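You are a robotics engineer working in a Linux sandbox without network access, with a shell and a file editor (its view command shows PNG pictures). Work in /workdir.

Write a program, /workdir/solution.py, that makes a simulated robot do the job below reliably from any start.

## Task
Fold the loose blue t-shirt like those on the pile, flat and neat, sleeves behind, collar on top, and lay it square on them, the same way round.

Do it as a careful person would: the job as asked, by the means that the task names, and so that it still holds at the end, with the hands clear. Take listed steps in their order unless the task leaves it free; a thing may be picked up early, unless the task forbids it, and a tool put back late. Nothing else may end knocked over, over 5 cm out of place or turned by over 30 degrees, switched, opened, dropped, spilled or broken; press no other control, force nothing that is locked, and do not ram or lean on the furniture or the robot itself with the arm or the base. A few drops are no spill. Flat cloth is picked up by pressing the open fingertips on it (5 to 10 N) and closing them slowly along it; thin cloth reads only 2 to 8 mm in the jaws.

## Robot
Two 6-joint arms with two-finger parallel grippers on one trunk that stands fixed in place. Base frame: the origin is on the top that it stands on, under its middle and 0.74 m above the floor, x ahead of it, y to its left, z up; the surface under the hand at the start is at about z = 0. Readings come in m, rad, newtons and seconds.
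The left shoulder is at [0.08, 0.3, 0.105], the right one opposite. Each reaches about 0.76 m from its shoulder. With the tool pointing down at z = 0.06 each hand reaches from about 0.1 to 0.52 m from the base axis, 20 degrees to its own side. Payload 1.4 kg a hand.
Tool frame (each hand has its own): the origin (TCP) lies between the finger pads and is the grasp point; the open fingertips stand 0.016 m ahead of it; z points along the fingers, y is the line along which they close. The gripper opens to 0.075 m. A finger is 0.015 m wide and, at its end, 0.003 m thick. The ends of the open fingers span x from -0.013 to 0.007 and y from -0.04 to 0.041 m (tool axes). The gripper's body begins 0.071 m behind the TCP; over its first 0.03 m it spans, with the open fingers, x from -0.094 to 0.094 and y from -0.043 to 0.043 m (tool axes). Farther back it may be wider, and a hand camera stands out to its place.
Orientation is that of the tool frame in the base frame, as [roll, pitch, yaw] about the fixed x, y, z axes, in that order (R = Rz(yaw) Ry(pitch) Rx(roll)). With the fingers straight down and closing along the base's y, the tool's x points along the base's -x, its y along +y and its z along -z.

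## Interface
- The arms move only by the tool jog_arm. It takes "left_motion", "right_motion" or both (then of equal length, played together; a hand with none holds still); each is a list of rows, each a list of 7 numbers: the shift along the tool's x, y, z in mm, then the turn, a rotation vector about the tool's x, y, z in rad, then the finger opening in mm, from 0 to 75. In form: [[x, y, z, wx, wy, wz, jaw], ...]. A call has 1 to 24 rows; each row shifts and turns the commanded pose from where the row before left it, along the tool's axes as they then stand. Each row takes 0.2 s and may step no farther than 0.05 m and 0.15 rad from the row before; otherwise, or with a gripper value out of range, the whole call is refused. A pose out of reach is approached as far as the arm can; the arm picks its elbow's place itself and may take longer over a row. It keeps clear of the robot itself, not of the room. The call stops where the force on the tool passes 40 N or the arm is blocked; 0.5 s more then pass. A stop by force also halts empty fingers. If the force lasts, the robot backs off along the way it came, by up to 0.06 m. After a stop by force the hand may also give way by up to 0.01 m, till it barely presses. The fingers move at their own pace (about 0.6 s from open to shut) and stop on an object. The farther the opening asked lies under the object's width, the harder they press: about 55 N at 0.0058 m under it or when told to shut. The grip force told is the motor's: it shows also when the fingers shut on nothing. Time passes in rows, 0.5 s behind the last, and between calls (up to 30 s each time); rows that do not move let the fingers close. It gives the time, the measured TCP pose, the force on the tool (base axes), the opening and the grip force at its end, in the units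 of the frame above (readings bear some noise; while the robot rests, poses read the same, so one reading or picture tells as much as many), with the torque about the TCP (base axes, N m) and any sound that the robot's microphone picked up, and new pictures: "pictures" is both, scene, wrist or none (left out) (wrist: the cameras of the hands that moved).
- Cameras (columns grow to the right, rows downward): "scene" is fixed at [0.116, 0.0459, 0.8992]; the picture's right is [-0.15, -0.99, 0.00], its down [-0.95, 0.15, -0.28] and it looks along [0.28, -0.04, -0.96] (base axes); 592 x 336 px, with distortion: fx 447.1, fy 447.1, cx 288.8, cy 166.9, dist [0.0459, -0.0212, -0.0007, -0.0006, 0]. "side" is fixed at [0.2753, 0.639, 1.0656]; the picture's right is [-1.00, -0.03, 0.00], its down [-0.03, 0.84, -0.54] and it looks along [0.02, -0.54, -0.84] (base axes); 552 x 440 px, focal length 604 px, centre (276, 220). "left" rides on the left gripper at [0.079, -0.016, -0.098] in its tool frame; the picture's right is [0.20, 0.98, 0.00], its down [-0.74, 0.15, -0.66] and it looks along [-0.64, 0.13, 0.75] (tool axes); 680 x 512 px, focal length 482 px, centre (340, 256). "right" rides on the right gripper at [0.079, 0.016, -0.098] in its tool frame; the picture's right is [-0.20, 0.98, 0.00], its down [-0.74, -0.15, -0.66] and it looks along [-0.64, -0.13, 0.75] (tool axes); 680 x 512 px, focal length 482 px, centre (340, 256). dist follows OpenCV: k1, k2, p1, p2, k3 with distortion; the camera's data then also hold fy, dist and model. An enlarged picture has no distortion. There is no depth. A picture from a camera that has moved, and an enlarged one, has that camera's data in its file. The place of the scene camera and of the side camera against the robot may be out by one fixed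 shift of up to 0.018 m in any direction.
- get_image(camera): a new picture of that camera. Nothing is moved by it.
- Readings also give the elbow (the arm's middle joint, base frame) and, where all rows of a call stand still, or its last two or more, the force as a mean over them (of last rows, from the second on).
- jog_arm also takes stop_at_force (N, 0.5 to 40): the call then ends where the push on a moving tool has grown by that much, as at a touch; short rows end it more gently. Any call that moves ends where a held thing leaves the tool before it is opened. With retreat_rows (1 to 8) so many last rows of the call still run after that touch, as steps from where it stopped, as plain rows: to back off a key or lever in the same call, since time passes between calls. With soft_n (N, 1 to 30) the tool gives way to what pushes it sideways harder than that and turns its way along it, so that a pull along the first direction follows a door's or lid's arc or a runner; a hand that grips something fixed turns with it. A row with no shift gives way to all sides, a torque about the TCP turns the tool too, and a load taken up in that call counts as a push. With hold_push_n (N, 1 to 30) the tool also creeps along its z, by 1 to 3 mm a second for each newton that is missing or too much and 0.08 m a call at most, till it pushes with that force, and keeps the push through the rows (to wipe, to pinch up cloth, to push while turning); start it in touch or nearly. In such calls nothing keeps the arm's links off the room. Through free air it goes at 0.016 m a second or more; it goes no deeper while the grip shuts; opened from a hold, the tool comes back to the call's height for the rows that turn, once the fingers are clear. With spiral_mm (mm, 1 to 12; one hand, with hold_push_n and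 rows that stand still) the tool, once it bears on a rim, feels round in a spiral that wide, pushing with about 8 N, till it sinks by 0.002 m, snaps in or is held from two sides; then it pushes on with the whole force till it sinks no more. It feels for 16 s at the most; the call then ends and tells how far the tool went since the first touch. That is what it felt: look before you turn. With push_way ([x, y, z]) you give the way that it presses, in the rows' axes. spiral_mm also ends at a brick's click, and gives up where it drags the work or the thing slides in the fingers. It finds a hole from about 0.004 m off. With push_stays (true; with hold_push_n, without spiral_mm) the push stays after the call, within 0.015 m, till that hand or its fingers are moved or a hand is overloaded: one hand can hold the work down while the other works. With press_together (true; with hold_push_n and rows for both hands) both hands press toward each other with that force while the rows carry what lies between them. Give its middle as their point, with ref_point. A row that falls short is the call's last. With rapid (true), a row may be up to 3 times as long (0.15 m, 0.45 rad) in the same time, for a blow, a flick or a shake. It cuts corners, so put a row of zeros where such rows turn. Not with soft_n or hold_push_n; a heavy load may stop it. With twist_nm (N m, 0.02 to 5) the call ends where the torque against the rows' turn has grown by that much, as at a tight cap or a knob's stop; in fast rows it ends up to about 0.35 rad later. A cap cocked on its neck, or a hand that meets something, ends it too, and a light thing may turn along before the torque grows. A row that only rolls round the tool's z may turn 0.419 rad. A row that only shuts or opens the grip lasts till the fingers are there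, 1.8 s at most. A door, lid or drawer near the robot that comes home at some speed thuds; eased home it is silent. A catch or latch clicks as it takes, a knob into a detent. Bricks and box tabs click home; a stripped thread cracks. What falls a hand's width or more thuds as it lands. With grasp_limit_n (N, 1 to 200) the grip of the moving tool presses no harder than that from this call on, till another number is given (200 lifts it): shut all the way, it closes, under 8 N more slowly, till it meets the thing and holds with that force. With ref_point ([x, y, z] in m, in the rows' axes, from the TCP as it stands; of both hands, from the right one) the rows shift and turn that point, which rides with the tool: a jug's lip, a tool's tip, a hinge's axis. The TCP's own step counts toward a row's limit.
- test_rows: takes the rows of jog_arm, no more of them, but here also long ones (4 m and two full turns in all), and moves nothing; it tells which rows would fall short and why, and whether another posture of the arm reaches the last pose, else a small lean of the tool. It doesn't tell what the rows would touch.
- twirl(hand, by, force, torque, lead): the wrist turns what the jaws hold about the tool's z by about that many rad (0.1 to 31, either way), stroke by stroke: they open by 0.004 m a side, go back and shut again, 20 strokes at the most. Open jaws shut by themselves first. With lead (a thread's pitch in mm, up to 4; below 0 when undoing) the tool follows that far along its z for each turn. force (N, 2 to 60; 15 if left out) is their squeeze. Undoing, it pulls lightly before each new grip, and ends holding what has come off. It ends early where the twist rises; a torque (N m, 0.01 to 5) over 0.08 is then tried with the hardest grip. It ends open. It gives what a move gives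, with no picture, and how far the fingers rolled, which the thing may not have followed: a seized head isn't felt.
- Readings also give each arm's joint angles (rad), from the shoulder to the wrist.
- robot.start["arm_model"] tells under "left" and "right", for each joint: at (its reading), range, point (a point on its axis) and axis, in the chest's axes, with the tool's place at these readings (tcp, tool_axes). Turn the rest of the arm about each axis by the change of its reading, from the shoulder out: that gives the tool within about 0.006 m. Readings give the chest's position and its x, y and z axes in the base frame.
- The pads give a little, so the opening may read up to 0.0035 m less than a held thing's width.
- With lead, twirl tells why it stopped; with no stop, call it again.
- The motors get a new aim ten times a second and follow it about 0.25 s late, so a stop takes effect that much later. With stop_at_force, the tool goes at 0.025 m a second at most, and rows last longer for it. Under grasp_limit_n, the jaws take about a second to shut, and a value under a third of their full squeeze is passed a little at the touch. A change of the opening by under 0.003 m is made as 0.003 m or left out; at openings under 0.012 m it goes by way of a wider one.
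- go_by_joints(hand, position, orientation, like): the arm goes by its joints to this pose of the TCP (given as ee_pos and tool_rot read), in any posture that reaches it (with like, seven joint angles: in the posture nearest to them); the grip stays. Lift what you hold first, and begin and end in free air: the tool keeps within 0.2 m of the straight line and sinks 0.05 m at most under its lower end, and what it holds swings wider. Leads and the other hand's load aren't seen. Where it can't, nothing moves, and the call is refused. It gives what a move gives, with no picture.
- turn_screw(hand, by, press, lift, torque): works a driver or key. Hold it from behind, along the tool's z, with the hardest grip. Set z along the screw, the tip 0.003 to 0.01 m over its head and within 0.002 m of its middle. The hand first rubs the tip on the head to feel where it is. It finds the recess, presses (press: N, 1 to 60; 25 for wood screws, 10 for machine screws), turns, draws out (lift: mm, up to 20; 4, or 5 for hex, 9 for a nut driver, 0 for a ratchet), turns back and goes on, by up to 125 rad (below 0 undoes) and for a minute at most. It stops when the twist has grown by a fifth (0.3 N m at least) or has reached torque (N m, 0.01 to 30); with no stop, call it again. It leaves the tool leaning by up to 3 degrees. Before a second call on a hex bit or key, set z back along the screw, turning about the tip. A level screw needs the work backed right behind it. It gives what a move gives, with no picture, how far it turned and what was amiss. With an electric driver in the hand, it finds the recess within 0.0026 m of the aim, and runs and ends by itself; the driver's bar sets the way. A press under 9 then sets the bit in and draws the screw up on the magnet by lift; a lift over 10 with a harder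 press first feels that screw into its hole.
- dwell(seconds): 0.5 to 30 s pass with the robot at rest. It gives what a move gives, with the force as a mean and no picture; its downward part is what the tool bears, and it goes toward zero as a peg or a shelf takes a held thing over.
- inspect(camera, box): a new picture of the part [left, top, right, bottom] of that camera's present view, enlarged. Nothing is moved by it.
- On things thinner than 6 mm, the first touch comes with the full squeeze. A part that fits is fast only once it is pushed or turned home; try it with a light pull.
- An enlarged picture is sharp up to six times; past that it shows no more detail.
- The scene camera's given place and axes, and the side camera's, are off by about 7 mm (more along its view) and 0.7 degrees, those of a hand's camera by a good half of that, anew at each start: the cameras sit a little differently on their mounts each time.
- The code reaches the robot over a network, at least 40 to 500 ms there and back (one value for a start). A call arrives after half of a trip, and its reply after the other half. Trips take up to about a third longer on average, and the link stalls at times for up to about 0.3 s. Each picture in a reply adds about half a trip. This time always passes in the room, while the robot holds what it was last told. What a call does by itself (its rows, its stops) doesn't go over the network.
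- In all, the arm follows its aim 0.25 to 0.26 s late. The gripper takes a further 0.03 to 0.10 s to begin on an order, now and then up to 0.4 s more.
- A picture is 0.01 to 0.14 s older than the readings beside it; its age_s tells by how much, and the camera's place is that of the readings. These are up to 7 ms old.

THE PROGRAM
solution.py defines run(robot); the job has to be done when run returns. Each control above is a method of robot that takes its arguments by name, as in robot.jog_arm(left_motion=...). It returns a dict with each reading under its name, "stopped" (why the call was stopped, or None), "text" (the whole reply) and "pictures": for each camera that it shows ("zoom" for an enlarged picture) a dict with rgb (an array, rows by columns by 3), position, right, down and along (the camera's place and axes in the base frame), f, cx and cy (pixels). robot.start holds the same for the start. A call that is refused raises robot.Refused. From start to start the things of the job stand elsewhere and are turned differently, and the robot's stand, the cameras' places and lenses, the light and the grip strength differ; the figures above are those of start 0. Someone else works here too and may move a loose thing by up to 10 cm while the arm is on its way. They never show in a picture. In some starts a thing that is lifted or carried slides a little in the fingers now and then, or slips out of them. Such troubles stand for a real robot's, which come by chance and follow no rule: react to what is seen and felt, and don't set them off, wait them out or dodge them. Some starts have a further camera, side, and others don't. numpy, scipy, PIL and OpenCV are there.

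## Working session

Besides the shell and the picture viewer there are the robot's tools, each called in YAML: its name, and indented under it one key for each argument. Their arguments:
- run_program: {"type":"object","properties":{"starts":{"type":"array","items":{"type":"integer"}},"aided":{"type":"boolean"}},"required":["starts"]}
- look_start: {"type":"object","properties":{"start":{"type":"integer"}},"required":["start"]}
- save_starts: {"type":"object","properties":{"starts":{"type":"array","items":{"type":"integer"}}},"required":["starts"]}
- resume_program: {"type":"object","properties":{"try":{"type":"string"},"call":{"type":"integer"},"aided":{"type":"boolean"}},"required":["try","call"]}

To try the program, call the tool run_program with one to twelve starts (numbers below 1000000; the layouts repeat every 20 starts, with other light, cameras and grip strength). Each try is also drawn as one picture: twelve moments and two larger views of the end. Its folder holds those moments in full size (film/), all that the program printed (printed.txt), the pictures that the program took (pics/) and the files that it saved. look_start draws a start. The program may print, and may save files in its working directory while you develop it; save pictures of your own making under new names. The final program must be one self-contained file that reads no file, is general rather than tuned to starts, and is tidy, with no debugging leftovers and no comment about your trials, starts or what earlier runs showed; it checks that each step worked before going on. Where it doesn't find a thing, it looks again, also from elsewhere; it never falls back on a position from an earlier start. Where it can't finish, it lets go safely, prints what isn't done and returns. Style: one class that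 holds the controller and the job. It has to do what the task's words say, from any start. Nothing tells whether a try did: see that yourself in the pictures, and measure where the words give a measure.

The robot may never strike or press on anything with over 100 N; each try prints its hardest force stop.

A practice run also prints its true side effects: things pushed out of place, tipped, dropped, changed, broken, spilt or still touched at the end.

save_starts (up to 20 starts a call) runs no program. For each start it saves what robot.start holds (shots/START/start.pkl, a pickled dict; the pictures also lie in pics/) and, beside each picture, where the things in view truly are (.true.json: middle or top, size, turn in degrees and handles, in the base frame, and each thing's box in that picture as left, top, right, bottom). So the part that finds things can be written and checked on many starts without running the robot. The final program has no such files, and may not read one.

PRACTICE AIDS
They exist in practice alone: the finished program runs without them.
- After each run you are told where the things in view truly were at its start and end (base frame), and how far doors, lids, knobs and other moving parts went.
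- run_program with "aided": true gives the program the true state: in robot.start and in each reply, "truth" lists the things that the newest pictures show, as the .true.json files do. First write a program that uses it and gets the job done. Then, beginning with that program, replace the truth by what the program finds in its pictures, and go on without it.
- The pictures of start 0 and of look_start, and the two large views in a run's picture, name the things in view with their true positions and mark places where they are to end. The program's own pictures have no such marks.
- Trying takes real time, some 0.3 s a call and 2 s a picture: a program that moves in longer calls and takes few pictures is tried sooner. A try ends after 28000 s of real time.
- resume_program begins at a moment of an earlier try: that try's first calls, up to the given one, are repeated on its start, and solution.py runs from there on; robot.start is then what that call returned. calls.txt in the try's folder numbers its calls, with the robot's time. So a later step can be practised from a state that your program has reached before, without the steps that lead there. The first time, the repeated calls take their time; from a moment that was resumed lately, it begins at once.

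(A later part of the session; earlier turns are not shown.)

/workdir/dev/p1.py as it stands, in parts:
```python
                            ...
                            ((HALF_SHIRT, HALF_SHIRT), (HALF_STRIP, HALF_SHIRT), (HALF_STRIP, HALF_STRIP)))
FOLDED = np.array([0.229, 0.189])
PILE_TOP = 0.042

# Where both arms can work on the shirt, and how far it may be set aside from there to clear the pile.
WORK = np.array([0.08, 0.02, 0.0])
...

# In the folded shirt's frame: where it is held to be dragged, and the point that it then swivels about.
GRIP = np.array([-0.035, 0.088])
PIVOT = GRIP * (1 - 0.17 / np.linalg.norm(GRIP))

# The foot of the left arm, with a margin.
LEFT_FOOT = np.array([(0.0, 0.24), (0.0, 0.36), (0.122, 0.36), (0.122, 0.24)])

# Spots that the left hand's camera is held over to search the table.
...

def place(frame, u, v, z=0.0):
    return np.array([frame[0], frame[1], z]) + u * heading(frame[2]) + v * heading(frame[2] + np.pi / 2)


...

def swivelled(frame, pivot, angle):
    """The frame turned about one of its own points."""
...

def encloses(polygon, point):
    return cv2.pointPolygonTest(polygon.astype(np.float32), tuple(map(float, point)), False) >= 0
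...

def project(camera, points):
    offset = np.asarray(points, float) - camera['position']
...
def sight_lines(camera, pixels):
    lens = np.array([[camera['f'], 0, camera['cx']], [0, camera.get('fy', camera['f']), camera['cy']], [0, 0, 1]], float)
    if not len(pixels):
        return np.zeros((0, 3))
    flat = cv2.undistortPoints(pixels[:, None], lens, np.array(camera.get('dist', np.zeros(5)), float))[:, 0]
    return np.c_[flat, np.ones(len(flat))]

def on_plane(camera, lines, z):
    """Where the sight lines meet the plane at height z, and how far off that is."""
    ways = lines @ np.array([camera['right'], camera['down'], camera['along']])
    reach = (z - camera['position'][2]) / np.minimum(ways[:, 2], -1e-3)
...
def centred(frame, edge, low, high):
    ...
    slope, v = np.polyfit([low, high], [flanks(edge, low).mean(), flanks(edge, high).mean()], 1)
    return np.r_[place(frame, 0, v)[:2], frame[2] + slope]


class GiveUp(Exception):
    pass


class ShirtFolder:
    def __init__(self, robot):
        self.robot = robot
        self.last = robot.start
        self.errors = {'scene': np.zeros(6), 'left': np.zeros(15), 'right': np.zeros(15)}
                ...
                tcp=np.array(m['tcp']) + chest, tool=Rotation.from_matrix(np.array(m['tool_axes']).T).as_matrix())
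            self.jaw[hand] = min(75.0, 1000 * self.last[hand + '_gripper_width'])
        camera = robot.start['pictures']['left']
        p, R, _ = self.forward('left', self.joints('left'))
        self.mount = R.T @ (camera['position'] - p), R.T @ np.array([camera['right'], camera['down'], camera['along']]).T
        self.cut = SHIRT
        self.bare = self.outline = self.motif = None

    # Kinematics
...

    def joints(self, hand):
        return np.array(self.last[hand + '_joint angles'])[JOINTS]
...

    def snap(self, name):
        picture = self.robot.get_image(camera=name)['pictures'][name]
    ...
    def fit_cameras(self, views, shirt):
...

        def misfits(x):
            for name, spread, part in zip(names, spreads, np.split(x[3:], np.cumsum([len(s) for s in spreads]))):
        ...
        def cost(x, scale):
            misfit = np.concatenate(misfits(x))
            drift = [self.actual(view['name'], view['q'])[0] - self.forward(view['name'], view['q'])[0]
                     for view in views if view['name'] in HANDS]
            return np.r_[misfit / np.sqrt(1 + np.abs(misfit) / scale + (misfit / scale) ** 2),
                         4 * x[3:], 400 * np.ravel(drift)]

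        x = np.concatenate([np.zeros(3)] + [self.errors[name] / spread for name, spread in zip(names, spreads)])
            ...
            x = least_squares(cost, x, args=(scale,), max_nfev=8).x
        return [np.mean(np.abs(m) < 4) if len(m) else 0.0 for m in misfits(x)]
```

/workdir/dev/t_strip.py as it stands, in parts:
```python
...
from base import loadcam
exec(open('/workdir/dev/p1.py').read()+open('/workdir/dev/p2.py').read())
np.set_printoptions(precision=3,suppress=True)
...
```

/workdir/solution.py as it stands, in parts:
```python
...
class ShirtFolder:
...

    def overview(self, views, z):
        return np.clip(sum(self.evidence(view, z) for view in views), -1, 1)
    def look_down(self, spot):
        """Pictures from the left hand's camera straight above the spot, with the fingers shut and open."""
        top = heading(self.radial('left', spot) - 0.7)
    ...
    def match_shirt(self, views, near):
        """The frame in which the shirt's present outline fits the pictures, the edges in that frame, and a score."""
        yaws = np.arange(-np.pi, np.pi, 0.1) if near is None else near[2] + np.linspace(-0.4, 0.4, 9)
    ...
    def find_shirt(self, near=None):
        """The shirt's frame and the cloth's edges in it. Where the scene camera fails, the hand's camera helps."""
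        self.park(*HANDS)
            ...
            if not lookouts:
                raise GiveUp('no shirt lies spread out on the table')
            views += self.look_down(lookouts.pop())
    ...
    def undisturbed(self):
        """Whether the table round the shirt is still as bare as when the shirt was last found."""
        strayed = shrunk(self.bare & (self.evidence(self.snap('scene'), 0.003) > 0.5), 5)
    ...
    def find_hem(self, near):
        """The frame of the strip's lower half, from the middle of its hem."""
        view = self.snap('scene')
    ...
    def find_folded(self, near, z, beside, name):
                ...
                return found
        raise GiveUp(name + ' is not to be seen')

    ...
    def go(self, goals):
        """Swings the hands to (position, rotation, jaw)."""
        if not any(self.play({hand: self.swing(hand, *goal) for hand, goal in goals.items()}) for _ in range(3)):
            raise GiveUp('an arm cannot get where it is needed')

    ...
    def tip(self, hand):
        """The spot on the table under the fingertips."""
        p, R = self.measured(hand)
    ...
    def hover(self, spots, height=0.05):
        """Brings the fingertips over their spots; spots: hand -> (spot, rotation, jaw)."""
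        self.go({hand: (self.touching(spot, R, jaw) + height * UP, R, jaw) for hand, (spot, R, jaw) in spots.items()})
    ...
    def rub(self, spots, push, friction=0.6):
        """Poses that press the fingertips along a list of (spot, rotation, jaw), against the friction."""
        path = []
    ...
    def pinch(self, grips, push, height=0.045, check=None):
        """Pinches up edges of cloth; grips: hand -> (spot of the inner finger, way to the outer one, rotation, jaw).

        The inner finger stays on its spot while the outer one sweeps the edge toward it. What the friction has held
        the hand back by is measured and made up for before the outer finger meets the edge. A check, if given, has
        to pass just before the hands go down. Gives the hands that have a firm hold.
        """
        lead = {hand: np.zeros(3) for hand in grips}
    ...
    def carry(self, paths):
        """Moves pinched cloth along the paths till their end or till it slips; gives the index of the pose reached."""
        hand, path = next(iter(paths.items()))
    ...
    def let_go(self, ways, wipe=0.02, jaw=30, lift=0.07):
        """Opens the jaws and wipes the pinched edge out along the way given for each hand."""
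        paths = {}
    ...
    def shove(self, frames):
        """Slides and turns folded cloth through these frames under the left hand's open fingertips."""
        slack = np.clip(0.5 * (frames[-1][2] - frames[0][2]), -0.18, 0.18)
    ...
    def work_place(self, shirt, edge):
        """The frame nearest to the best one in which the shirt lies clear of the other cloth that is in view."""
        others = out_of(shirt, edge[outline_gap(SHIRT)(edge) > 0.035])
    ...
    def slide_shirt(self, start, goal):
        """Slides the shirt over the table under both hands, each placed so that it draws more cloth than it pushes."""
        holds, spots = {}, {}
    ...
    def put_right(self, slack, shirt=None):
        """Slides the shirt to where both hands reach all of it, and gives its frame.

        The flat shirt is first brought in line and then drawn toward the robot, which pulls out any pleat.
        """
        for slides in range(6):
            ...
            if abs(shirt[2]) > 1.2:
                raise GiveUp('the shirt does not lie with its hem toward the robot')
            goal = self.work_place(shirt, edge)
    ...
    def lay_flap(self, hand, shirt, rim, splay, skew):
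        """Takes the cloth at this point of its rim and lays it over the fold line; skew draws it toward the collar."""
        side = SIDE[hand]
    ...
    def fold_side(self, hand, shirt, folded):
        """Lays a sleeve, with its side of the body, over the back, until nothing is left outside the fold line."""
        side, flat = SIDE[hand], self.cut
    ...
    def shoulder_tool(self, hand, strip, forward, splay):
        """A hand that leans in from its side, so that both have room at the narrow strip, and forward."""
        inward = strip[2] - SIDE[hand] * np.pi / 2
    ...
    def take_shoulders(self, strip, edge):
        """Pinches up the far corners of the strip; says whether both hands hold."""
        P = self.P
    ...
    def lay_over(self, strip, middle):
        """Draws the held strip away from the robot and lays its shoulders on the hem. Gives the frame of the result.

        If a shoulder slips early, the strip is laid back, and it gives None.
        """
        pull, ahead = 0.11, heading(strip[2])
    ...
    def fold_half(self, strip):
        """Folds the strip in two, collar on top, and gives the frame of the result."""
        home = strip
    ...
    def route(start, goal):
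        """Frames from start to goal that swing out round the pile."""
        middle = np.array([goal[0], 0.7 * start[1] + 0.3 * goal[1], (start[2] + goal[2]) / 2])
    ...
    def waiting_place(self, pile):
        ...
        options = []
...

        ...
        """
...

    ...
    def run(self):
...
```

View /tmp/a.png

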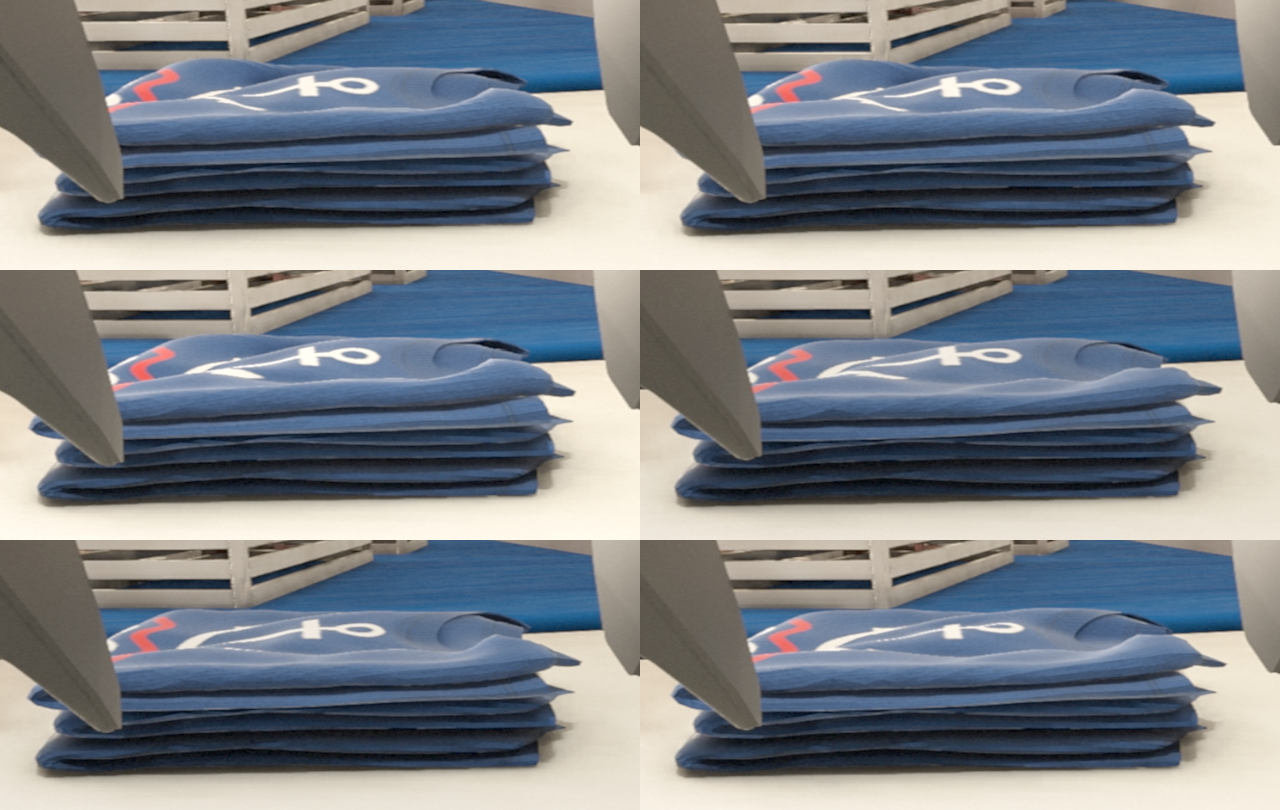

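View /tmp/b.png

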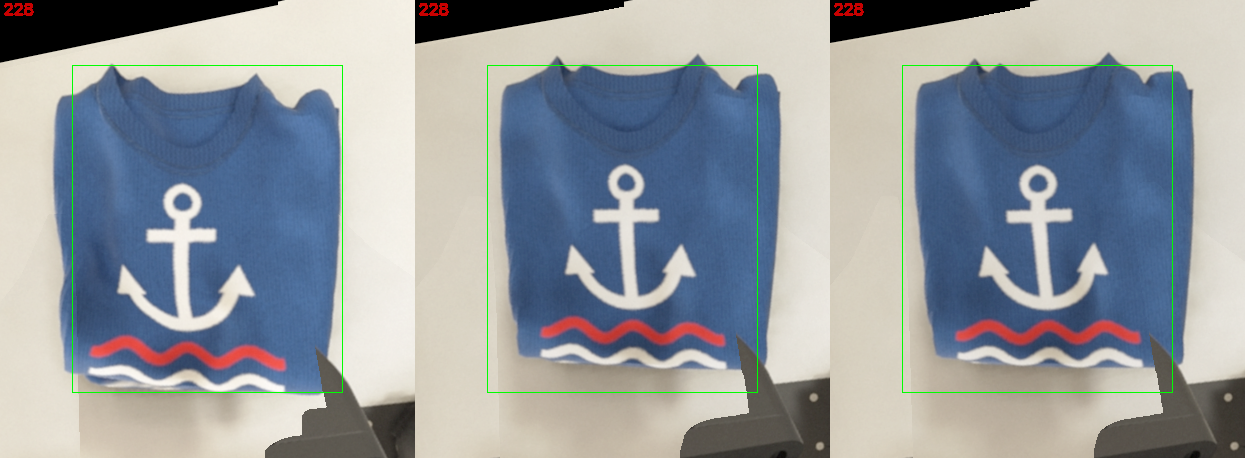

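```bash
cd /workdir; cp dev/p1.py dev/p1_v25.py; cp dev/p2.py dev/p2_v25.py
python3 - <<'E'
p=open('dev/p1.py').read()
def rep(a,b):
    global p
    assert p.count(a)==1,(p.count(a),a)
    p=p.replace(a,b)
rep('''class GiveUp(Exception):
    pass


class ShirtFolder:
''','''class ShirtFolder:
    """The controller and the job. A step that cannot be finished raises RuntimeError."""

''')
rep('''    lens = np.array([[camera['f'], 0, camera['cx']], [0, camera.get('fy', camera['f']), camera['cy']], [0, 0, 1]], float)
    if not len(pixels):
        return np.zeros((0, 3))
''','''    if not len(pixels):
        return np.zeros((0, 3))
    lens = np.array([[camera['f'], 0, camera['cx']], [0, camera.get('fy', camera['f']), camera['cy']], [0, 0, 1.0]])
''')
rep('''        self.mount = R.T @ (camera['position'] - p), R.T @ np.array([camera['right'], camera['down'], camera['along']]).T
''','''        self.mount = R.T @ (camera['position'] - p), R.T @ camera_axes(camera).T
''')
rep('''def project(camera, points):''','''def camera_axes(camera):
    return np.array([camera['right'], camera['down'], camera['along']])


def project(camera, points):''')
rep('''    ways = lines @ np.array([camera['right'], camera['down'], camera['along']])''','''    ways = lines @ camera_axes(camera)''')
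rep('''        self.bare = self.outline = self.motif = None
''','''        self.bare = self.outline = self.motif = None
''')
rep('''def place(frame, u, v, z=0.0):
''','''def place(frame, u, v, z=0.0):
    """The point of the base frame that lies at u, v in the frame."""
''')
rep('''def swivelled(frame, pivot, angle):''','''def shifted(frame, u, v=0.0, angle=0.0):
    return np.r_[place(frame, u, v)[:2], frame[2] + angle]


def swivelled(frame, pivot, angle):''')
rep('''    return np.r_[place(frame, 0, v)[:2], frame[2] + slope]''','''    return shifted(frame, 0, v, slope)''')
rep('''FOLDED = np.array([0.229, 0.189])
PILE_TOP = 0.042
''','''FOLDED = np.array([0.229, 0.189])
PILE_TOP = 0.042
NEAT = 0.025
''')
rep('''    def overview''' if False else '''    def snap(self, name):''','''    def snap(self, name):''')
open('dev/p1.py','w').write(p)
E
cat > dev/p2.py <<'E'

    def overview(self, views, z):
        return np.clip(sum(self.evidence(view, z) for view in views), -1, 1)

    def look_down(self, spot):
        """Pictures from the left hand's camera straight above the spot, with the fingers shut and open."""
        top = heading(self.radial('left', spot) - 0.7)
        R = np.array([np.cross(top, UP), -top, -UP]).T @ self.mount[1].T
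        p = np.array([spot[0], spot[1], 0.38]) - 0.03 * top - R @ self.mount[0]
        views = []
        for jaw in (0, 75):
            self.go({'left': (p, R, jaw)})
            views.append(self.snap('left'))
        return views

    def match_shirt(self, views, near):
        """The frame in which the shirt's present outline fits the pictures, the edges in that frame, and a score."""
        yaws = np.arange(-np.pi, np.pi, 0.1) if near is None else near[2] + np.linspace(-0.4, 0.4, 9)
        middle, score = best_match(self.overview(views, 0.003), *outline_pattern(self.cut - [0.25, 0]), yaws, step=3)
        rough, gap = shifted(middle, -0.25), outline_gap(self.cut)
        points = np.concatenate([on_plane(self.corrected(view), cloth_edge(view), 0.003)[0] for view in views])
        close = points[np.abs(gap(into(rough, points))) < 0.03]
        frame = least_squares(lambda x: np.r_[gap(into(x, close)), 0.1 * (x - rough)], rough,
                              loss='cauchy', f_scale=0.005, x_scale=0.01).x
        if self.cut is STRIP:
            frame = centred(frame, into(frame, points), 0.09, 0.39)
        return frame, into(frame, points), score

    def find_shirt(self, near=None):
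        """The shirt's frame and the cloth's edges in it. Where the scene camera fails, the hand's camera helps."""
        self.park(*HANDS)
        views, lookouts = [], list(LOOKOUTS)
        while True:
            scene = self.snap('scene')
            frame, edge, score = self.match_shirt([scene, *views], near)
            if score > 0.55:
                self.bare = (self.evidence(scene, 0.003) < -0.5) & grown(map_mask(out_of(frame, self.cut)), 35)
                return frame, edge
            if not lookouts:
                raise RuntimeError('no shirt lies spread out on the table')
            views += self.look_down(lookouts.pop())
            self.park('left')

    def undisturbed(self):
        """Whether the table round the shirt is still as bare as when the shirt was last found."""
        return shrunk(self.bare & (self.evidence(self.snap('scene'), 0.003) > 0.5), 5).sum() < 15

    def find_hem(self, near):
        """The frame of the strip's lower half, from the middle of its hem."""
        view = self.snap('scene')
        edge = into(near, on_plane(self.corrected(view), cloth_edge(view), 0.005)[0])
        hem = edge[(np.abs(edge[:, 0]) < 0.05) & (np.abs(edge[:, 1]) < 0.06), 0]
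        u = np.median(hem) if len(hem) > 10 else 0.0
        return centred(shifted(near, u), edge - [u, 0], 0.03, 0.17)

    def see_folded(self, near, z, beside):
        """A folded shirt near this frame, other than the one beside it: its frame, outline and print; or None."""
        for _ in range(3):
            views = self.look_down(near)
            evidence = self.overview(views, z)
            if beside is not None:
                evidence[map_mask(out_of(beside, box(FOLDED + 0.03)))] = 0
            outline = silhouette(evidence, near)
            if outline is None:
                return None
            frame, size = rectangle(outline, near[2])
            if agree(frame, near, 0.04, np.pi):
                break
            near = frame
        hull = cv2.convexHull(outline)[:, 0]
        inside = shrunk(map_mask(hull), 13)
        face = self.overview(views, z + 0.01) * inside
        score = 1.0
        if self.motif:
            yaws = frame[2] + np.add.outer(np.arange(4) * np.pi / 2, np.linspace(-0.15, 0.15, 7)).ravel()
            turned, score = best_match(face, *self.motif, yaws)
            frame, size = rectangle(outline, turned[2])
        if score < 0.35 or np.abs(size - FOLDED).max() > 0.08:
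            return None
        return frame, into(frame, hull), pattern((face - face[inside].mean()) * inside, frame)

    def find_folded(self, near, z, beside, name):
        for spot in (near, *LOOKOUTS):
            found = self.see_folded(spot, z, beside)
            if found:
                return found
        raise RuntimeError(name + ' is not to be seen')

    def find_bundle(self, near, pile):
        """The frame of the shirt that has been folded. Its outline is kept, and its print to tell directions by."""
        frame, self.outline, self.motif = self.find_folded(near, 0.012, pile, 'the folded shirt')
        return frame

    def find_pile(self, near, bundle):
        return self.find_folded(near, 0.03, bundle, 'the pile')[0]

    def see_laid(self, pile):
        """The frame of the shirt on the pile, from its print and its sides, and how far cloth juts out over the pile."""
        for aside in (0, -0.04, 0.04):
            views = self.look_down(shifted(pile, 0, aside))
            laid, score = best_match(self.overview(views, 0.062), *self.motif, pile[2] + np.arange(-0.5, 0.5, 0.015))
            outline = silhouette(self.overview(views, 0.052), pile)
            if outline is not None and score > 0.35:
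                (u, v), outline = into(pile, laid), into(pile, outline)
                v = (v + outline[:, 1].min() + outline[:, 1].max()) / 3
                return shifted(pile, u, v, wrapped(laid[2] - pile[2]) - PRINT_SKEW), (np.abs(outline) - FOLDED / 2).max()
        raise RuntimeError('the folded shirt is not to be seen on the pile')

    # Handling

    def go(self, goals):
        """Swings the hands to (position, rotation, jaw)."""
        if not any(self.play({hand: self.swing(hand, *goal) for hand, goal in goals.items()}) for _ in range(3)):
            raise RuntimeError('an arm cannot get where it is needed')

    def park(self, *hands):
        """Takes the hands out of the scene camera's view of the shirt."""
        rest = {'left': (np.array([0.22, 0.47, 0.15]), tool(0.8, 0.2, 0.8), 75),
                'right': (np.array([0.3, -0.3, 0.13]), tool(0.0, 0.1, 0.0), 75)}
        goals = {hand: rest[hand] for hand in hands if np.linalg.norm(self.planned(hand)[0] - rest[hand][0]) > 0.005}
        if goals:
            self.go(goals)

    def tip(self, hand):
        """The spot on the table under the fingertips."""
        p, R = self.measured(hand)
        return (p + TIP * R[:, 2]) * [1, 1, 0]

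    def holds(self, hand, least=0.0006):
        return self.last[hand + '_gripper_width'] > least

    def hover(self, spots, height=0.05):
        """Brings the fingertips over their spots; spots: hand -> (spot, rotation, jaw)."""
        self.go({hand: (self.touching(spot, R, jaw) + height * UP, R, jaw) for hand, (spot, R, jaw) in spots.items()})

    def press(self, spots, push):
        """Sets the hovering fingertips down on their spots and presses with that force."""
        paths = {}
        for hand, (spot, R, jaw) in spots.items():
            p = self.touching(spot, R, jaw)
            paths[hand] = (self.line(hand, (p + 0.026 * UP, R, jaw, FREE), step=0.015) +
                           [(p + z * UP, R, jaw, FREE) for z in np.linspace(0.02, 0, 6)] +
                           [(p, R, jaw, -share * push * UP) for share in (0.5, 1, 1)])
        return self.play(paths)

    def rise(self, hands, height=0.07):
        poses = {hand: self.planned(hand) for hand in hands}
        self.play({hand: [(p, R, self.jaw[hand], FREE)] + self.line(hand, (p + height * UP, R, self.jaw[hand], FREE))
                   for hand, (p, R) in poses.items()})

    def rub(self, spots, push, friction=0.6):
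        """Poses that press the fingertips along a list of (spot, rotation, jaw), against the friction."""
        path = []
        for (before, _, _), (spot, R, jaw) in zip(spots, spots[1:]):
            way = (spot - before) / max(np.linalg.norm(spot - before), 0.004)
            path.append((self.touching(spot, R, jaw), R, jaw, push * (friction * way - UP)))
        return path

    def pinch(self, grips, push, height=0.045, check=None):
        """Pinches up edges of cloth; grips: hand -> (spot of the inner finger, way to the outer one, rotation, jaw).

        The inner finger stays on its spot while the outer one sweeps the edge toward it. What the friction has held
        the hand back by is measured and made up for before the outer finger meets the edge. A check, if given, has
        to pass just before the hands go down. Gives the hands that have a firm hold.
        """
        lead = {hand: np.zeros(3) for hand in grips}

        def spot(hand, width):
            inner, outward = grips[hand][:2]
            return inner + outward * width / 2000 + lead[hand]

        def sweep(hand, widths):
            _, outward, R, _ = grips[hand]
            return [(self.touching(spot(hand, width), R, width), R, width, -push * (UP + 0.9 * outward * (width > 0)))
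                    for width in widths]

        spots = {hand: (spot(hand, jaw), R, jaw) for hand, (_, _, R, jaw) in grips.items()}
        self.hover(spots, height)
        if not ((check is None or check()) and self.press(spots, push) and
                self.play({hand: sweep(hand, jaw - np.array([0, 6, 12, 12])) for hand, (_, _, jaw) in spots.items()})):
            return []
        for hand in grips:
            lead[hand] = np.clip((spot(hand, self.jaw[hand]) - self.tip(hand)) * [0.8, 0.8, 0], -0.012, 0.012)
        self.play({hand: sweep(hand, [*np.linspace(self.jaw[hand], 0, 8), 0, 0]) for hand in grips})
        return [hand for hand in grips if self.holds(hand, 0.0013) and not self.holds(hand, 0.02)]

    def carry(self, paths):
        """Moves pinched cloth along the paths till their end or till it slips; gives the index of the pose reached."""
        first, route = next(iter(paths.items()))
        reached = 0
        for _ in range(3):
            if self.play({hand: path[reached:] for hand, path in paths.items()}):
                return len(route) - 1
            here = self.measured(first)[0]
            reached = int(np.argmin([np.linalg.norm(pose[0] - here) for pose in route]))
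            if not all(map(self.holds, paths)):
                break
        return reached

    def let_go(self, ways, wipe=0.02, jaw=30, lift=0.07):
        """Opens the jaws and wipes the pinched edge out along the way given for each hand."""
        paths = {}
        for hand, way in ways.items():
            p, R = self.planned(hand)
            paths[hand] = [(p, R, max(width, self.jaw[hand]), FREE) for width in (14, jaw, jaw)] + self.line(
                hand, (p + wipe * way + 0.006 * UP, R, jaw, FREE), (p + (wipe + 0.005) * way + lift * UP, R, jaw, FREE),
                step=0.02, start=(p, R, jaw, FREE))
        if not self.play(paths):
            self.rise(ways, lift)

    def shove(self, frames, push):
        """Slides and turns folded cloth through these frames under the left hand's open fingertips."""
        slack = np.clip(0.5 * (frames[-1][2] - frames[0][2]), -0.18, 0.18)
        frames = [frame + [0, 0, slack * t] for frame, t in zip(frames, np.linspace(0, 1, len(frames)))]
        yaw = np.mean([self.radial('left', frame) - frame[2] for frame in frames])
        lean = np.clip(3 * (max(self.reach('left', frame) for frame in frames) - 0.42), 0, 0.5)
        spots = [(place(frame, 0, 0, 0.006), tool(frame[2] + yaw, lean, frame[2] + yaw), 75) for frame in frames]
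        self.hover({'left': spots[0]})
        if self.press({'left': spots[0]}, push):
            self.play({'left': self.rub(spots + spots[-1:], push)})
        self.rise(['left'])

    # Laying the shirt out

    def work_place(self, shirt, edge):
        """The frame nearest to the best one in which the shirt lies clear of the other cloth that is in view."""
        others = out_of(shirt, edge[outline_gap(SHIRT)(edge) > 0.035])
        gap = outline_gap(self.cut)
        frames = np.linspace(WORK, WORK + ASIDE, 14)
        return next((frame for frame in frames if np.sum(gap(into(frame, others)) < 0.05) < 10), frames[-1])

    def slide_shirt(self, start, goal):
        """Slides the shirt over the table under both hands, each placed so that it draws more cloth than it pushes."""
        holds, spots = {}, {}
        for hand, side in SIDE.items():
            v = side * min(0.135, (side * self.cut[:, 1]).max() - 0.04)
            shift = place(goal, 0.23, v) - place(start, 0.23, v)
            ahead = shift @ heading(start[2]) / max(np.linalg.norm(shift), 0.001)
            holds[hand] = (max(0.22 + 0.12 * ahead, 0.0 if self.cut is SHIRT else 0.2), v)
            spot = place(start, *holds[hand], 0.002)
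            spots[hand] = (spot, tool(start[2], 0.3 * (spot[0] > 0.45), start[2]), 40)

        def slid(hand, t):
            (u, v), (_, R, jaw) = holds[hand], spots[hand]
            frame, taut = start + (goal - start) * t, 0.002 * SIDE[hand] * min(1, 3 * t)
            return place(frame, u, v + taut, 0.002), turn((frame[2] - start[2]) * UP) @ R, jaw

        way = max(np.linalg.norm(place(goal, *hold) - place(start, *hold)) for hold in holds.values())
        steps = np.linspace(0, 1, int(way / 0.015) + 3)
        self.hover(spots)
        if self.undisturbed() and self.press(spots, 4):
            self.play({hand: self.rub([slid(hand, t) for t in steps], 4) for hand in HANDS})
        self.rise(HANDS)

    def put_right(self, slack, shirt=None):
        """Slides the shirt to where both hands reach all of it, and gives its frame.

        The flat shirt is first brought in line and then drawn toward the robot, which pulls out any pleat.
        """
        for slides in range(6):
            shirt, edge = self.find_shirt(shirt)
            if abs(shirt[2]) > 1.2:
                raise RuntimeError('the shirt does not lie with its hem toward the robot')
            goal = self.work_place(shirt, edge)
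            if agree(shirt, goal, slack + 0.003 * slides, 3 * slack + 0.015 * slides):
                return shirt
            if self.cut is SHIRT and max(abs(into(goal, shirt)[1]) / 0.025, abs(shirt[2] - goal[2]) / 0.09) > 1:
                goal = shifted(goal, 0.04)
            self.slide_shirt(shirt, goal)
        raise RuntimeError('the shirt cannot be slid before the robot')

    def calibrate(self, shirt):
        """Finds the errors of arms and cameras from the flat shirt's outline; says whether the pictures agree."""
        views = [self.snap('scene')]
        for hand, side in SIDE.items():
            for u, v, yaw, lean, toward in ((0.12, 0.12, -0.9, 0.1, -0.9), (0.38, 0.18, -2.1, 0.2, -0.8),
                                            (0.33, 0.2, -1.57, 0.2, -1.2)):
                self.go({hand: (place(shirt, u, side * v, 0.125), tool(side * yaw, lean, side * toward), 75)})
                views.append(self.snap(hand))
            self.park(hand)
        before = dict(self.errors)
        if self.undisturbed() and np.mean(self.fit_cameras(views, shirt)) > 0.75:
            return True
        self.errors = before
        return False

    def lay_out(self, shirt):
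        """Brings the flat shirt before the robot and calibrates on it; gives its frame."""
        for hand in HANDS:
            self.anchor(hand)
        if not any(self.calibrate(self.put_right(0.022, shirt)) for _ in range(3)):
            raise RuntimeError('the cameras do not agree on the shirt')
        return self.put_right(0.018)

    # Folding

    def lay_flap(self, hand, shirt, rim, splay, skew):
        """Takes the cloth at this point of its rim and lays it over the fold line; skew draws it toward the collar."""
        side = SIDE[hand]
        ahead, across = heading(shirt[2]), side * heading(shirt[2] + np.pi / 2)
        outward = heading(shirt[2] + side * (np.pi / 2 + splay))

        def rotation(t):
            yaw = shirt[2] + side * splay * (1 - t)
            return tool(yaw, 0.18 * (1 - t), yaw - side * np.pi / 2)

        spot = place(shirt, rim[0], side * rim[1], -0.001) - 0.025 * outward
        if not self.pinch({hand: (spot, outward, rotation(0), 46)}, 2.5, check=self.undisturbed):
            self.let_go({hand: outward}, wipe=0.005)
            return
        start = self.tip(hand)
        mirrored = 2 * FOLD_LINE + BEND - rim[1] + (spot - start) @ outward
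        end = place(shirt, rim[0] + skew, side * mirrored, 0.018 if side > 0 else 0.024)
        path = []
        for angle in np.linspace(0, np.pi, 17):
            t = (1 - np.cos(angle)) / 2
            tip = start + (end - start) * t + (0.045 * UP - 0.03 * ahead) * np.sin(angle)
            path.append(holding(tip, rotation(t)))
        self.carry({hand: path})
        self.let_go({hand: -across})

    def fold_side(self, hand, shirt, folded):
        """Lays a sleeve, with its side of the body, over the back, until nothing is left outside the fold line."""
        side, flat = SIDE[hand], self.cut
        cuff = SHIRT[3] + 0.75 * (SHIRT[4] - SHIRT[3])
        flap = sleeve = (cuff, 0.55, 0.035)
        for _ in range(5):
            self.lay_flap(hand, shirt, *flap)
            self.cut = folded
            shirt, edge = self.find_shirt(shirt)
            edge = edge[outline_gap(flat)(edge) < 0.015] * [1, side]
            outside = edge[edge[:, 1] > FOLD_LINE + 0.04]
            if len(outside) < 15:
                return shirt
            if np.linalg.norm(outside - cuff, axis=1).min() < 0.015:
                self.cut = flat
                shirt, flap = self.find_shirt(shirt)[0], sleeve
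            else:
                flap = (np.median(outside[outside[:, 1] > outside[:, 1].max() - 0.01], axis=0), 0.0, 0.0)
        raise RuntimeError(f'the {hand} sleeve does not stay folded in')

    def fold_sides(self, shirt):
        """Folds the shirt to a strip and gives its frame."""
        shirt = self.fold_side('left', shirt, ONE_SLEEVE)
        return self.fold_side('right', self.put_right(0.028, shirt), STRIP)

    @staticmethod
    def shoulder_tool(hand, strip, forward, splay):
        """A hand that leans in from its side, so that both have room at the narrow strip, and forward."""
        inward = strip[2] - SIDE[hand] * np.pi / 2
        return turn(-forward * heading(strip[2] + np.pi / 2)) @ tool(inward + SIDE[hand] * splay, 0.48, inward)

    def take_shoulders(self, strip, edge):
        """Pinches up the far corners of the strip; says whether both hands hold."""
        corners, ways = {}, {}
        for (hand, side), flank in zip(SIDE.items(), flanks(edge, 0.395)):
            v = flank - side * 0.006
            top = edge[(np.abs(edge[:, 0] - 0.43) < 0.025) & (np.abs(edge[:, 1] - v + side * 0.004) < 0.005), 0]
            corners[hand] = place(strip, min(np.median(top), 0.438) if len(top) else 0.43, v, -0.001)
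            ways[hand] = heading(strip[2] + side * SPLAY)
        empty = list(HANDS)
        for depth, push, check in ((0.044, 3, self.undisturbed), (0.05, 4, None)):
            held = self.pinch({hand: (corners[hand] - depth * ways[hand], ways[hand],
                                      self.shoulder_tool(hand, strip, -0.05, SPLAY), 1000 * depth + 20)
                               for hand in empty}, push, check=check)
            empty = [hand for hand in empty if hand not in held]
            if not empty:
                return True
            self.let_go({hand: ways[hand] for hand in empty}, wipe=0.005, lift=0.04)
            if len(empty) == 2:
                return False
        self.let_go({hand: heading(strip[2]) for hand in HANDS if hand not in empty}, wipe=0.01, lift=0.05)
        return False

    def lay_over(self, strip, middle):
        """Draws the held strip away from the robot and lays its shoulders on the hem. Gives the frame of the result.

        If a shoulder slips early, the strip is laid back, and it gives None.
        """
        pull, ahead = 0.11, heading(strip[2])
        start = {hand: self.tip(hand) for hand in HANDS}

        def pulled(hand, t):
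            tip = start[hand] + pull * t * ahead + 0.025 * min(1, 4 * t) * UP
            return holding(tip, self.shoulder_tool(hand, strip, 0.45 * t, SPLAY))

        def arched(hand, angle):
            t = (1 - np.cos(angle)) / 2
            far = start[hand] + pull * ahead + 0.025 * UP
            near = place(lower, 0.42 - into(lower, far)[0], into(strip, far)[1] - middle + 0.002, 0.038)
            forward = 0.45 - 0.4 * t + 0.2 * np.sin(angle)
            R = self.shoulder_tool(hand, strip + (lower - strip) * t, forward, SPLAY * (1 - t))
            return holding(far + (near - far) * t + 0.11 * np.sin(angle) * UP, R)

        self.carry({hand: [pulled(hand, t) for t in np.linspace(0, 1, 10)] for hand in HANDS})
        if all(map(self.holds, HANDS)):
            lower = self.find_hem(shifted(strip, pull))
            paths = {hand: [arched(hand, angle) for angle in np.linspace(0, np.pi, 21)] for hand in HANDS}
            reached = self.carry(paths)
            if reached > 15:
                self.let_go({hand: -heading(lower[2]) for hand in HANDS}, wipe=0.015, lift=0.06)
                return shifted(lower, 0.095, 0, np.pi)
            self.play({hand: path[reached::-1] for hand, path in paths.items()})
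        self.let_go({hand: ahead for hand in HANDS}, wipe=0.005, lift=0.05)
        return None

    def fold_half(self, strip):
        """Folds the strip in two, collar on top, and gives the frame of the result."""
        home = strip
        for _ in range(6):
            strip, edge = self.find_shirt(strip)
            if not agree(strip, home, 0.04, 0.15):
                self.shove([shifted(frame, 0.07) for frame in np.linspace(strip, home, 12)], 3.5)
            elif self.take_shoulders(strip, edge):
                bundle = self.lay_over(strip, flanks(edge, 0.395).mean())
                if bundle is not None:
                    self.park('right')
                    return self.find_bundle(bundle, None)
        raise RuntimeError('the shoulders cannot be laid on the hem')

    # Stacking

    @staticmethod
    def route(start, goal):
        """Frames from start to goal that swing out round the pile."""
        middle = np.array([goal[0], 0.7 * start[1] + 0.3 * goal[1], (start[2] + goal[2]) / 2])
        steps = int(max(np.linalg.norm((goal - start)[:2]) / 0.015, abs(goal[2] - start[2]) / 0.1)) + 3
        return [(1 - t) ** 2 * start + 2 * t * (1 - t) * middle + t ** 2 * goal for t in np.linspace(0, 1, steps)]

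    @staticmethod
    def waiting_place(pile):
        """The frame beside the pile from which the folded shirt, drawn by its left side, trails onto the pile."""
        options = []
        for swivel in np.arange(-0.6, 1.2, 0.03):
            frame = last = swivelled(shifted(pile, *TRAIL), PIVOT, -swivel)
            while apart(out_of(frame, box(FOLDED)), out_of(pile, box(FOLDED))) < 0.04:
                frame = shifted(frame, *(-0.05 * GRIP))
            swept = np.r_[out_of(frame, box(FOLDED)), out_of(last, box(FOLDED))].astype(np.float32)
            cramped = max(0, swept[:, 0].max() - 0.64) + max(0, -apart(cv2.convexHull(swept)[:, 0], LEFT_FOOT))
            options.append((abs(swivel) + 30 * cramped, frame))
        return min(options, key=lambda option: option[0])[1]

    def drag(self, bundle, pile, attempt):
        """Pinches all layers of the folded shirt at its left side and draws it onto the pile; says if it got there."""
        forward = GRIP / np.linalg.norm(GRIP)
        bearing = np.arctan2(forward[1], forward[0])
        outward = heading(bundle[2] + bearing)
        rim = CELL + 0.001 * sum(encloses(self.outline, r * forward) for r in np.arange(0.001, 0.15, 0.001))
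        depth = min(0.041 + 0.0045 * attempt, 0.05)
        held = (rim - depth) * forward
        R = tool(bundle[2] + bearing - np.pi / 2, 0.18, bundle[2] + bearing + np.pi)
        if not (self.pinch({'left': (place(bundle, *held, -0.001), outward, R, 1000 * depth + 25)}, 3, 0.07) and
                self.holds('left', 0.0047 - 0.001 * attempt)):
            self.let_go({'left': outward}, wipe=0.012, jaw=40)
            return False
        goal = shifted(pile, *TRAIL)
        swivel = wrapped(goal[2] - bundle[2])
        frames = [swivelled(goal, PIVOT, -angle) for angle in swivel * np.linspace(1, 0, int(abs(swivel) / 0.08) + 2)]
        frames = [*np.linspace(bundle, np.r_[frames[0][:2], bundle[2]], 18, endpoint=False), *frames]
        spots = np.array([place(frame, *held) for frame in frames])
        way = np.r_[0, np.cumsum(np.linalg.norm(np.diff(spots, axis=0), axis=1))]
        lifts = np.interp(way, [0, 0.03, 0.07, way[-1] - 0.08, way[-1]], [0, 0.06, 0.13, 0.13, PILE_TOP + 0.02])
        path = []
        for frame, spot, z in zip(frames, spots, lifts):
            tilt = turn([-0.1, 0, 0]) @ turn([0, 0.2 * min(1, z / 0.06), 0])
            path.append(holding(spot + z * UP, turn((frame[2] + bearing - np.pi / 2) * UP) @ tilt @ DOWN))
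        self.carry({'left': path[:1] + self.line('left', *path[1:], step=0.02, start=path[0])})
        short = np.linalg.norm(self.tip('left') - spots[-1])
        self.let_go({'left': heading(pile[2] + bearing)}, wipe=0.012, jaw=40, lift=0.09)
        return short < 0.11

    def bring_to_pile(self, bundle):
        """Turns the folded shirt the pile's way round, shoves it beside it and draws it on; gives the pile's frame."""
        pile, fresh, drags = self.find_pile(LOOKOUTS[0], bundle), True, 0
        for moves in range(12):
            goal = self.waiting_place(pile)
            # Clockwise, the fingertip next to the collar draws the cloth away from it and leaves it smooth.
            angle = wrapped(goal[2] - bundle[2] + 1) - 1
            goal[2] = bundle[2] + max(angle, -3.2)
            if abs(angle) > 0.9:
                goal[:2] = place(WORK, 0.24, 0.0)[:2]
            if not agree(bundle, goal, 0.014 + 0.002 * moves, 0.06 + 0.01 * moves):
                self.shove(self.route(bundle, goal), np.clip(2.5 + moves, 3.5, 7))
                bundle, fresh = self.find_bundle(goal, pile), False
            elif not fresh:
                pile, fresh = self.find_pile(pile, bundle), True
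            elif self.drag(bundle, pile, drags):
                return pile
            else:
                bundle, drags = self.find_bundle(bundle, pile), drags + 1
        raise RuntimeError('the folded shirt does not follow the hand')

    def best_tug(self, laid, size, goal):
        """The point of the rim, its outward way, the pull on it and the turn that best bring the corners to their goal.

        Cloth only follows a pull that leads outward. Gives None if no pull within reach would help.
        """
        corners = box(size)
        wanted = (into(laid, out_of(goal, corners)) - corners).ravel()
        rims = [((u, side * size[1] / 2), (0, side)) for side in (1, -1) for u in (-0.07, -0.035, 0, 0.035, 0.06)]
        rims += [((-size[0] / 2, v), (-1, 0)) for v in np.linspace(-0.06, 0.06, 5)]
        rims += [((size[0] / 2 - 0.018, v), (1, 0)) for v in (-0.075, 0.075)]
        options = []
        for rim, outward in np.array(rims):
            held = rim - 0.03 * outward
            spin = held[::-1] * [-1, 1] / (held @ held + 0.0056)
            motion = np.concatenate([np.eye(2) + np.outer((corner - held)[::-1] * [-1, 1], spin) for corner in corners])
            ways = np.array([outward + 0.8 * outward[::-1], outward - 0.8 * outward[::-1]]).T
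            fit = lsq_linear(motion @ ways, wanted, bounds=(0, 0.05))
            pull = ways @ fit.x
            if self.reach('left', out_of(laid, held)) > 0.185 and fit.cost < 0.3 * wanted @ wanted:
                options.append((fit.cost + 0.3 * (pull @ outward[::-1]) ** 2, (rim, outward, pull, spin @ pull)))
        return min(options, key=lambda option: option[0])[1] if options else None

    def tug(self, laid, rim, outward, pull, spin):
        """Pinches the rim of the shirt on the pile and draws it toward its goal."""
        bearing = laid[2] + np.arctan2(outward[1], outward[0])
        spot = place(laid, *(rim - 0.034 * outward), PILE_TOP - 0.001)
        R = tool(self.handy_yaw('left', spot, bearing + np.pi / 2), 0.14, bearing + np.pi)
        if self.pinch({'left': (spot, heading(bearing), R, 48)}, 2.5):
            start, R = self.tip('left') + PILE_TOP * UP, self.planned('left')[1]
            way = place(laid, *(pull + 0.012 * outward)) - place(laid, 0, 0)
            arc = ((0, 0), (0.1, 0.012), (0.3, 0.022), (0.55, 0.025), (0.8, 0.024), (1, 0.02), (1, 0.02))
            self.carry({'left': [holding(start + t * way + z * UP, turn(t * spin * UP) @ R) for t, z in arc]})
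        self.let_go({'left': heading(bearing)}, wipe=0.012, jaw=40, lift=0.07)

    def pat_flat(self, frame):
        """Presses the shirt on the pile flat with the fingertips, row by row from its fold to its collar."""
        rows = zip([-0.092, *np.linspace(-0.092, 0.07, 6)], [45, 75] * 4)
        for row, (u, jaw) in enumerate(rows):
            for side in (1, -1)[::(-1) ** row]:
                spot = place(frame, u, side * (0.076 - jaw / 2000), PILE_TOP + 0.008)
                if self.reach('left', spot) > 0.14:
                    spots = {'left': (spot, tool(self.handy_yaw('left', spot, frame[2])), jaw)}
                    self.hover(spots)
                    self.press(spots, 5)
                    self.rise(['left'], 0.05)

    def square_up(self, pile):
        """Tugs the shirt on the pile till its corners lie over those of the pile, pats it flat and looks it over."""
        goal, size = shifted(pile, 0.004, 0.002), np.ptp(self.outline, axis=0) + CELL
        laid, _ = self.see_laid(pile)
        for tugs in range(4):
            tug = self.best_tug(laid, size, goal)
            if misfit(laid, goal, size) < 0.013 + 0.002 * tugs or tug is None:
                break
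            self.tug(laid, *tug)
            laid, _ = self.see_laid(pile)
        if misfit(laid, goal, size) < 2 * NEAT:
            self.pat_flat((laid + goal) / 2)
        laid, jut = self.see_laid(pile)
        if max(misfit(laid, goal, size), jut) > NEAT:
            raise RuntimeError('the edges of the shirt do not lie over those of the pile')
        if np.abs(size - FOLDED).max() > NEAT:
            raise RuntimeError('the folded shirt has not the size of those on the pile')

    # The job

    def withdraw(self):
        """Lets go of whatever is held and takes the hands clear."""
        for hand in HANDS:
            self.anchor(hand)
            if self.planned(hand)[0][2] < 0.12 or self.jaw[hand] < 14:
                self.let_go({hand: np.zeros(3)}, lift=0.09)
        self.go({'left': (np.array([0.1, 0.56, 0.27]), tool(1.5, 0.4, 1.5), 75),
                 'right': (np.array([0.3, -0.3, 0.18]), tool(0.0), 75)})

    def run(self):
        """Takes the steps in turn; each is handed the frame that the one before it gave."""
        todo = [('laying the shirt out', self.lay_out), ('folding its sleeves in', self.fold_sides),
                ('folding it in two', self.fold_half), ('laying it on the pile', self.bring_to_pile),
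                ('making it lie square and flat', self.square_up)]
        frame = None
        try:
            while todo:
                frame = todo[0][1](frame)
                todo.pop(0)
        except (RuntimeError, ValueError, self.robot.Refused) as reason:
            print(f"Not done: {', '.join(name for name, _ in todo)} ({reason}).")
        try:
            self.withdraw()
        except (RuntimeError, self.robot.Refused) as reason:
            print(f'Not done: taking the hands clear ({reason}).')


def run(robot):
    ShirtFolder(robot).run()
E
python3 - <<'E'
p=open('/workdir/dev/p1.py').read()
def rep(a,b):
    global p
    assert p.count(a)==1,(p.count(a),a)
    p=p.replace(a,b)
rep('''PILE_TOP = 0.042
NEAT = 0.025
''','''
# The cloth that a side fold's bend takes up, and the angle at which the jaws stand across a shoulder's corner.
BEND = 0.022
SPLAY = 0.45

# The height of the pile, and how far a neat shirt's size and edges may differ from the pile's.
PILE_TOP = 0.042
NEAT = 0.025
''')
rep('''PIVOT = GRIP * (1 - 0.17 / np.linalg.norm(GRIP))
''','''PIVOT = GRIP * (1 - 0.17 / np.linalg.norm(GRIP))
# How far the dragged shirt trails behind the hand (u, v, yaw), and how far the drag turns its top layer.
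TRAIL = (-0.001, 0.017, 0.06)
PRINT_SKEW = 0.045
''')
rep('''def place(frame, u, v, z=0.0):''','''def holding(tip, R):
    """The pose of a shut hand with its fingertips at this point."""
    return tip - TIP * R[:, 2], R, 0, FREE


def place(frame, u, v, z=0.0):''')
rep('''def encloses(polygon, point):''','''def misfit(a, b, size):
    """How far the corners of a box of that size in one frame lie from their places in the other."""
    return np.abs(into(b, out_of(a, box(size))) - box(size)).max()


def encloses(polygon, point):''')
rep('''    def joints(self, hand):''','''    def reach(self, hand, p):
        return np.hypot(*(p[:2] - self.model[hand]['point'][0, :2]))

    def handy_yaw(self, hand, p, yaw):
        """This yaw or its opposite, whichever twists the wrist less at p."""
        radial = self.radial(hand, p)
        return radial + wrapped(2 * (yaw - radial)) / 2

    def joints(self, hand):''')
rep('''        def misfits(x):''','''        def gaps(x):''')
rep('''            misfit = np.concatenate(misfits(x))
''','''            off = np.concatenate(gaps(x))
''')
rep('''            return np.r_[misfit / np.sqrt(1 + np.abs(misfit) / scale + (misfit / scale) ** 2),
                         4 * x[3:], 400 * np.ravel(drift)]
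''','''            return np.r_[off / np.sqrt(1 + np.abs(off) / scale + (off / scale) ** 2), 4 * x[3:], 400 * np.ravel(drift)]
''')
rep('''for m in misfits(x)]''','''for m in gaps(x)]''')
open('/workdir/dev/p1.py','w').write(p)
E
cat dev/p1.py dev/p2.py | awk 'length>120{print NR": "length}'; cat dev/p1.py dev/p2.py > /tmp/f.py; python3 -m pyflakes /tmp/f.py 2>&1 | head; cat dev/fake.py
```

```text
601: 121
609: 121
python3.13: No module named pyflakes
"""kinematic stand-in for the robot: checks rows and logs clearances"""
import sys,pickle,json,glob,os,numpy as np
sys.path.insert(0,'/workdir/dev')
from scipy.spatial.transform import Rotation as Rot
import caps,plan
class Fake:
    class Refused(Exception): pass
    def __init__(s,n):
        s.start=pickle.load(open('/workdir/shots/%d/start.pkl'%n,'rb'))
        t=json.load(open('/workdir/shots/%d/pics/000_scene.true.json'%n)); s.start['truth']=t['things'] if isinstance(t,dict) else t
        s.K=caps.kins(s.start['arm_model']); s.t=0; s.all=[]; s.q={}; s.pose={}; s.jaw={}
        for h in s.K:
            s.q[h]=s.K[h].at.copy(); s.pose[h]=s.K[h].fk(s.q[h]); s.jaw[h]=75
    def reply(s):
        r=dict(stopped=None,text='',time=s.t,pictures={})
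        for h in s.K:
            p,R=s.pose[h]; p=p.copy(); p[2]=max(p[2],0.022); r[h+'_ee_pos']=p; r[h+'_tool_rot']=Rot.from_matrix(R).as_euler('xyz'); r[h+'_joint angles']=np.insert(s.q[h],2,0)
            r[h+'_contact_force']=[0,0,8 if s.pose[h][0][2]<0.02 else 0]; r[h+'_gripper_width']=max(0.002,s.jaw[h]/1000); r[h+'_finger_force']=0
        return r
    def go_by_joints(s,hand,position,orientation):
        s.pose[hand]=(np.array(position),Rot.from_euler('xyz',orientation).as_matrix()); s.q[hand],_=s.K[hand].ik(*s.pose[hand],s.q[hand],margin=0); return s.reply()
    def jog_arm(s,left_motion=None,right_motion=None,**k):
        M={h:m for h,m in (('left',left_motion),('right',right_motion)) if m}; n=len(next(iter(M.values()))); assert n<=24
        E=0;pair=9;body=9;tab=9;ymin=9;xmax=0
        for i in range(n):
            for h,m in M.items():
                r=np.array(m[i]); assert np.linalg.norm(r[:3])<=50 and np.linalg.norm(r[3:6])<=0.15 and 0<=r[6]<=75,r
                p,R=s.pose[h]; s.pose[h]=(p+R@r[:3]/1000,R@Rot.from_rotvec(r[3:6]).as_matrix()); s.jaw[h]=r[6]
                s.q[h],e=s.K[h].ik(*s.pose[h],s.q[h],margin=0); E=max(E,e)
                tab=min(tab,(plan.BOX@s.pose[h][1].T+s.pose[h][0])[:,2].min())
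            F={h:caps.frames(s.K[h],s.q[h]) for h in s.K}
            pair=min(pair,caps.pair(F['left'],F['right'],caps.C0).min())
            for h in M:
                body=min(body,caps.body(F[h],caps.C0,caps.POLE0)); a,b=caps.segs(F[h],caps.C0); r=caps.C0[:,7]
                xmax=max(xmax,(np.maximum(a[:,0],b[:,0])+r).max()); ymin=min(ymin,(np.minimum(a[:,1],b[:,1])-r).min())
        s.t+=0.2*n+0.8; r=s.reply(); r['pictures']={h:s.start['pictures'][h] for h in M} if k.get('pictures') else {}; r['text']='n%d ik%.0f pair%.0f body%.0f tab%.0f xmax%.0f ymin%.0f'%(n,E*1000,pair*1000,body*1000,tab*1000,xmax*1000,ymin*1000); s.all.append(r['text']); return r
    def get_image(s,camera):
        return dict(pictures={camera:s.start['pictures'][camera]})
    def inspect(s,camera,box):
        return dict(pictures={'zoom':s.start['pictures'][camera]})
    def dwell(s,seconds): s.t+=seconds; return s.reply()
if __name__=='__main__':
    os.makedirs('/tmp/fk',exist_ok=True); os.chdir('/tmp/fk')
    g={}; exec(open('/workdir/solution.py').read(),g)
    if 'Lab' in g:
        L=g['Lab']; sl=L.slide
        def slide(s,A,B,*a,**k): sl(s,A,B,*a,**k); s.true_frame=lambda:B
        L.slide=slide; L.calib=lambda s:0; L.widths=lambda s,*a:np.array([[0,0.1],[0,-0.1],[0,0]])
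    f=Fake(int(sys.argv[1])); g['run'](f); open('all.txt','w').write('\n'.join(f.all))
```

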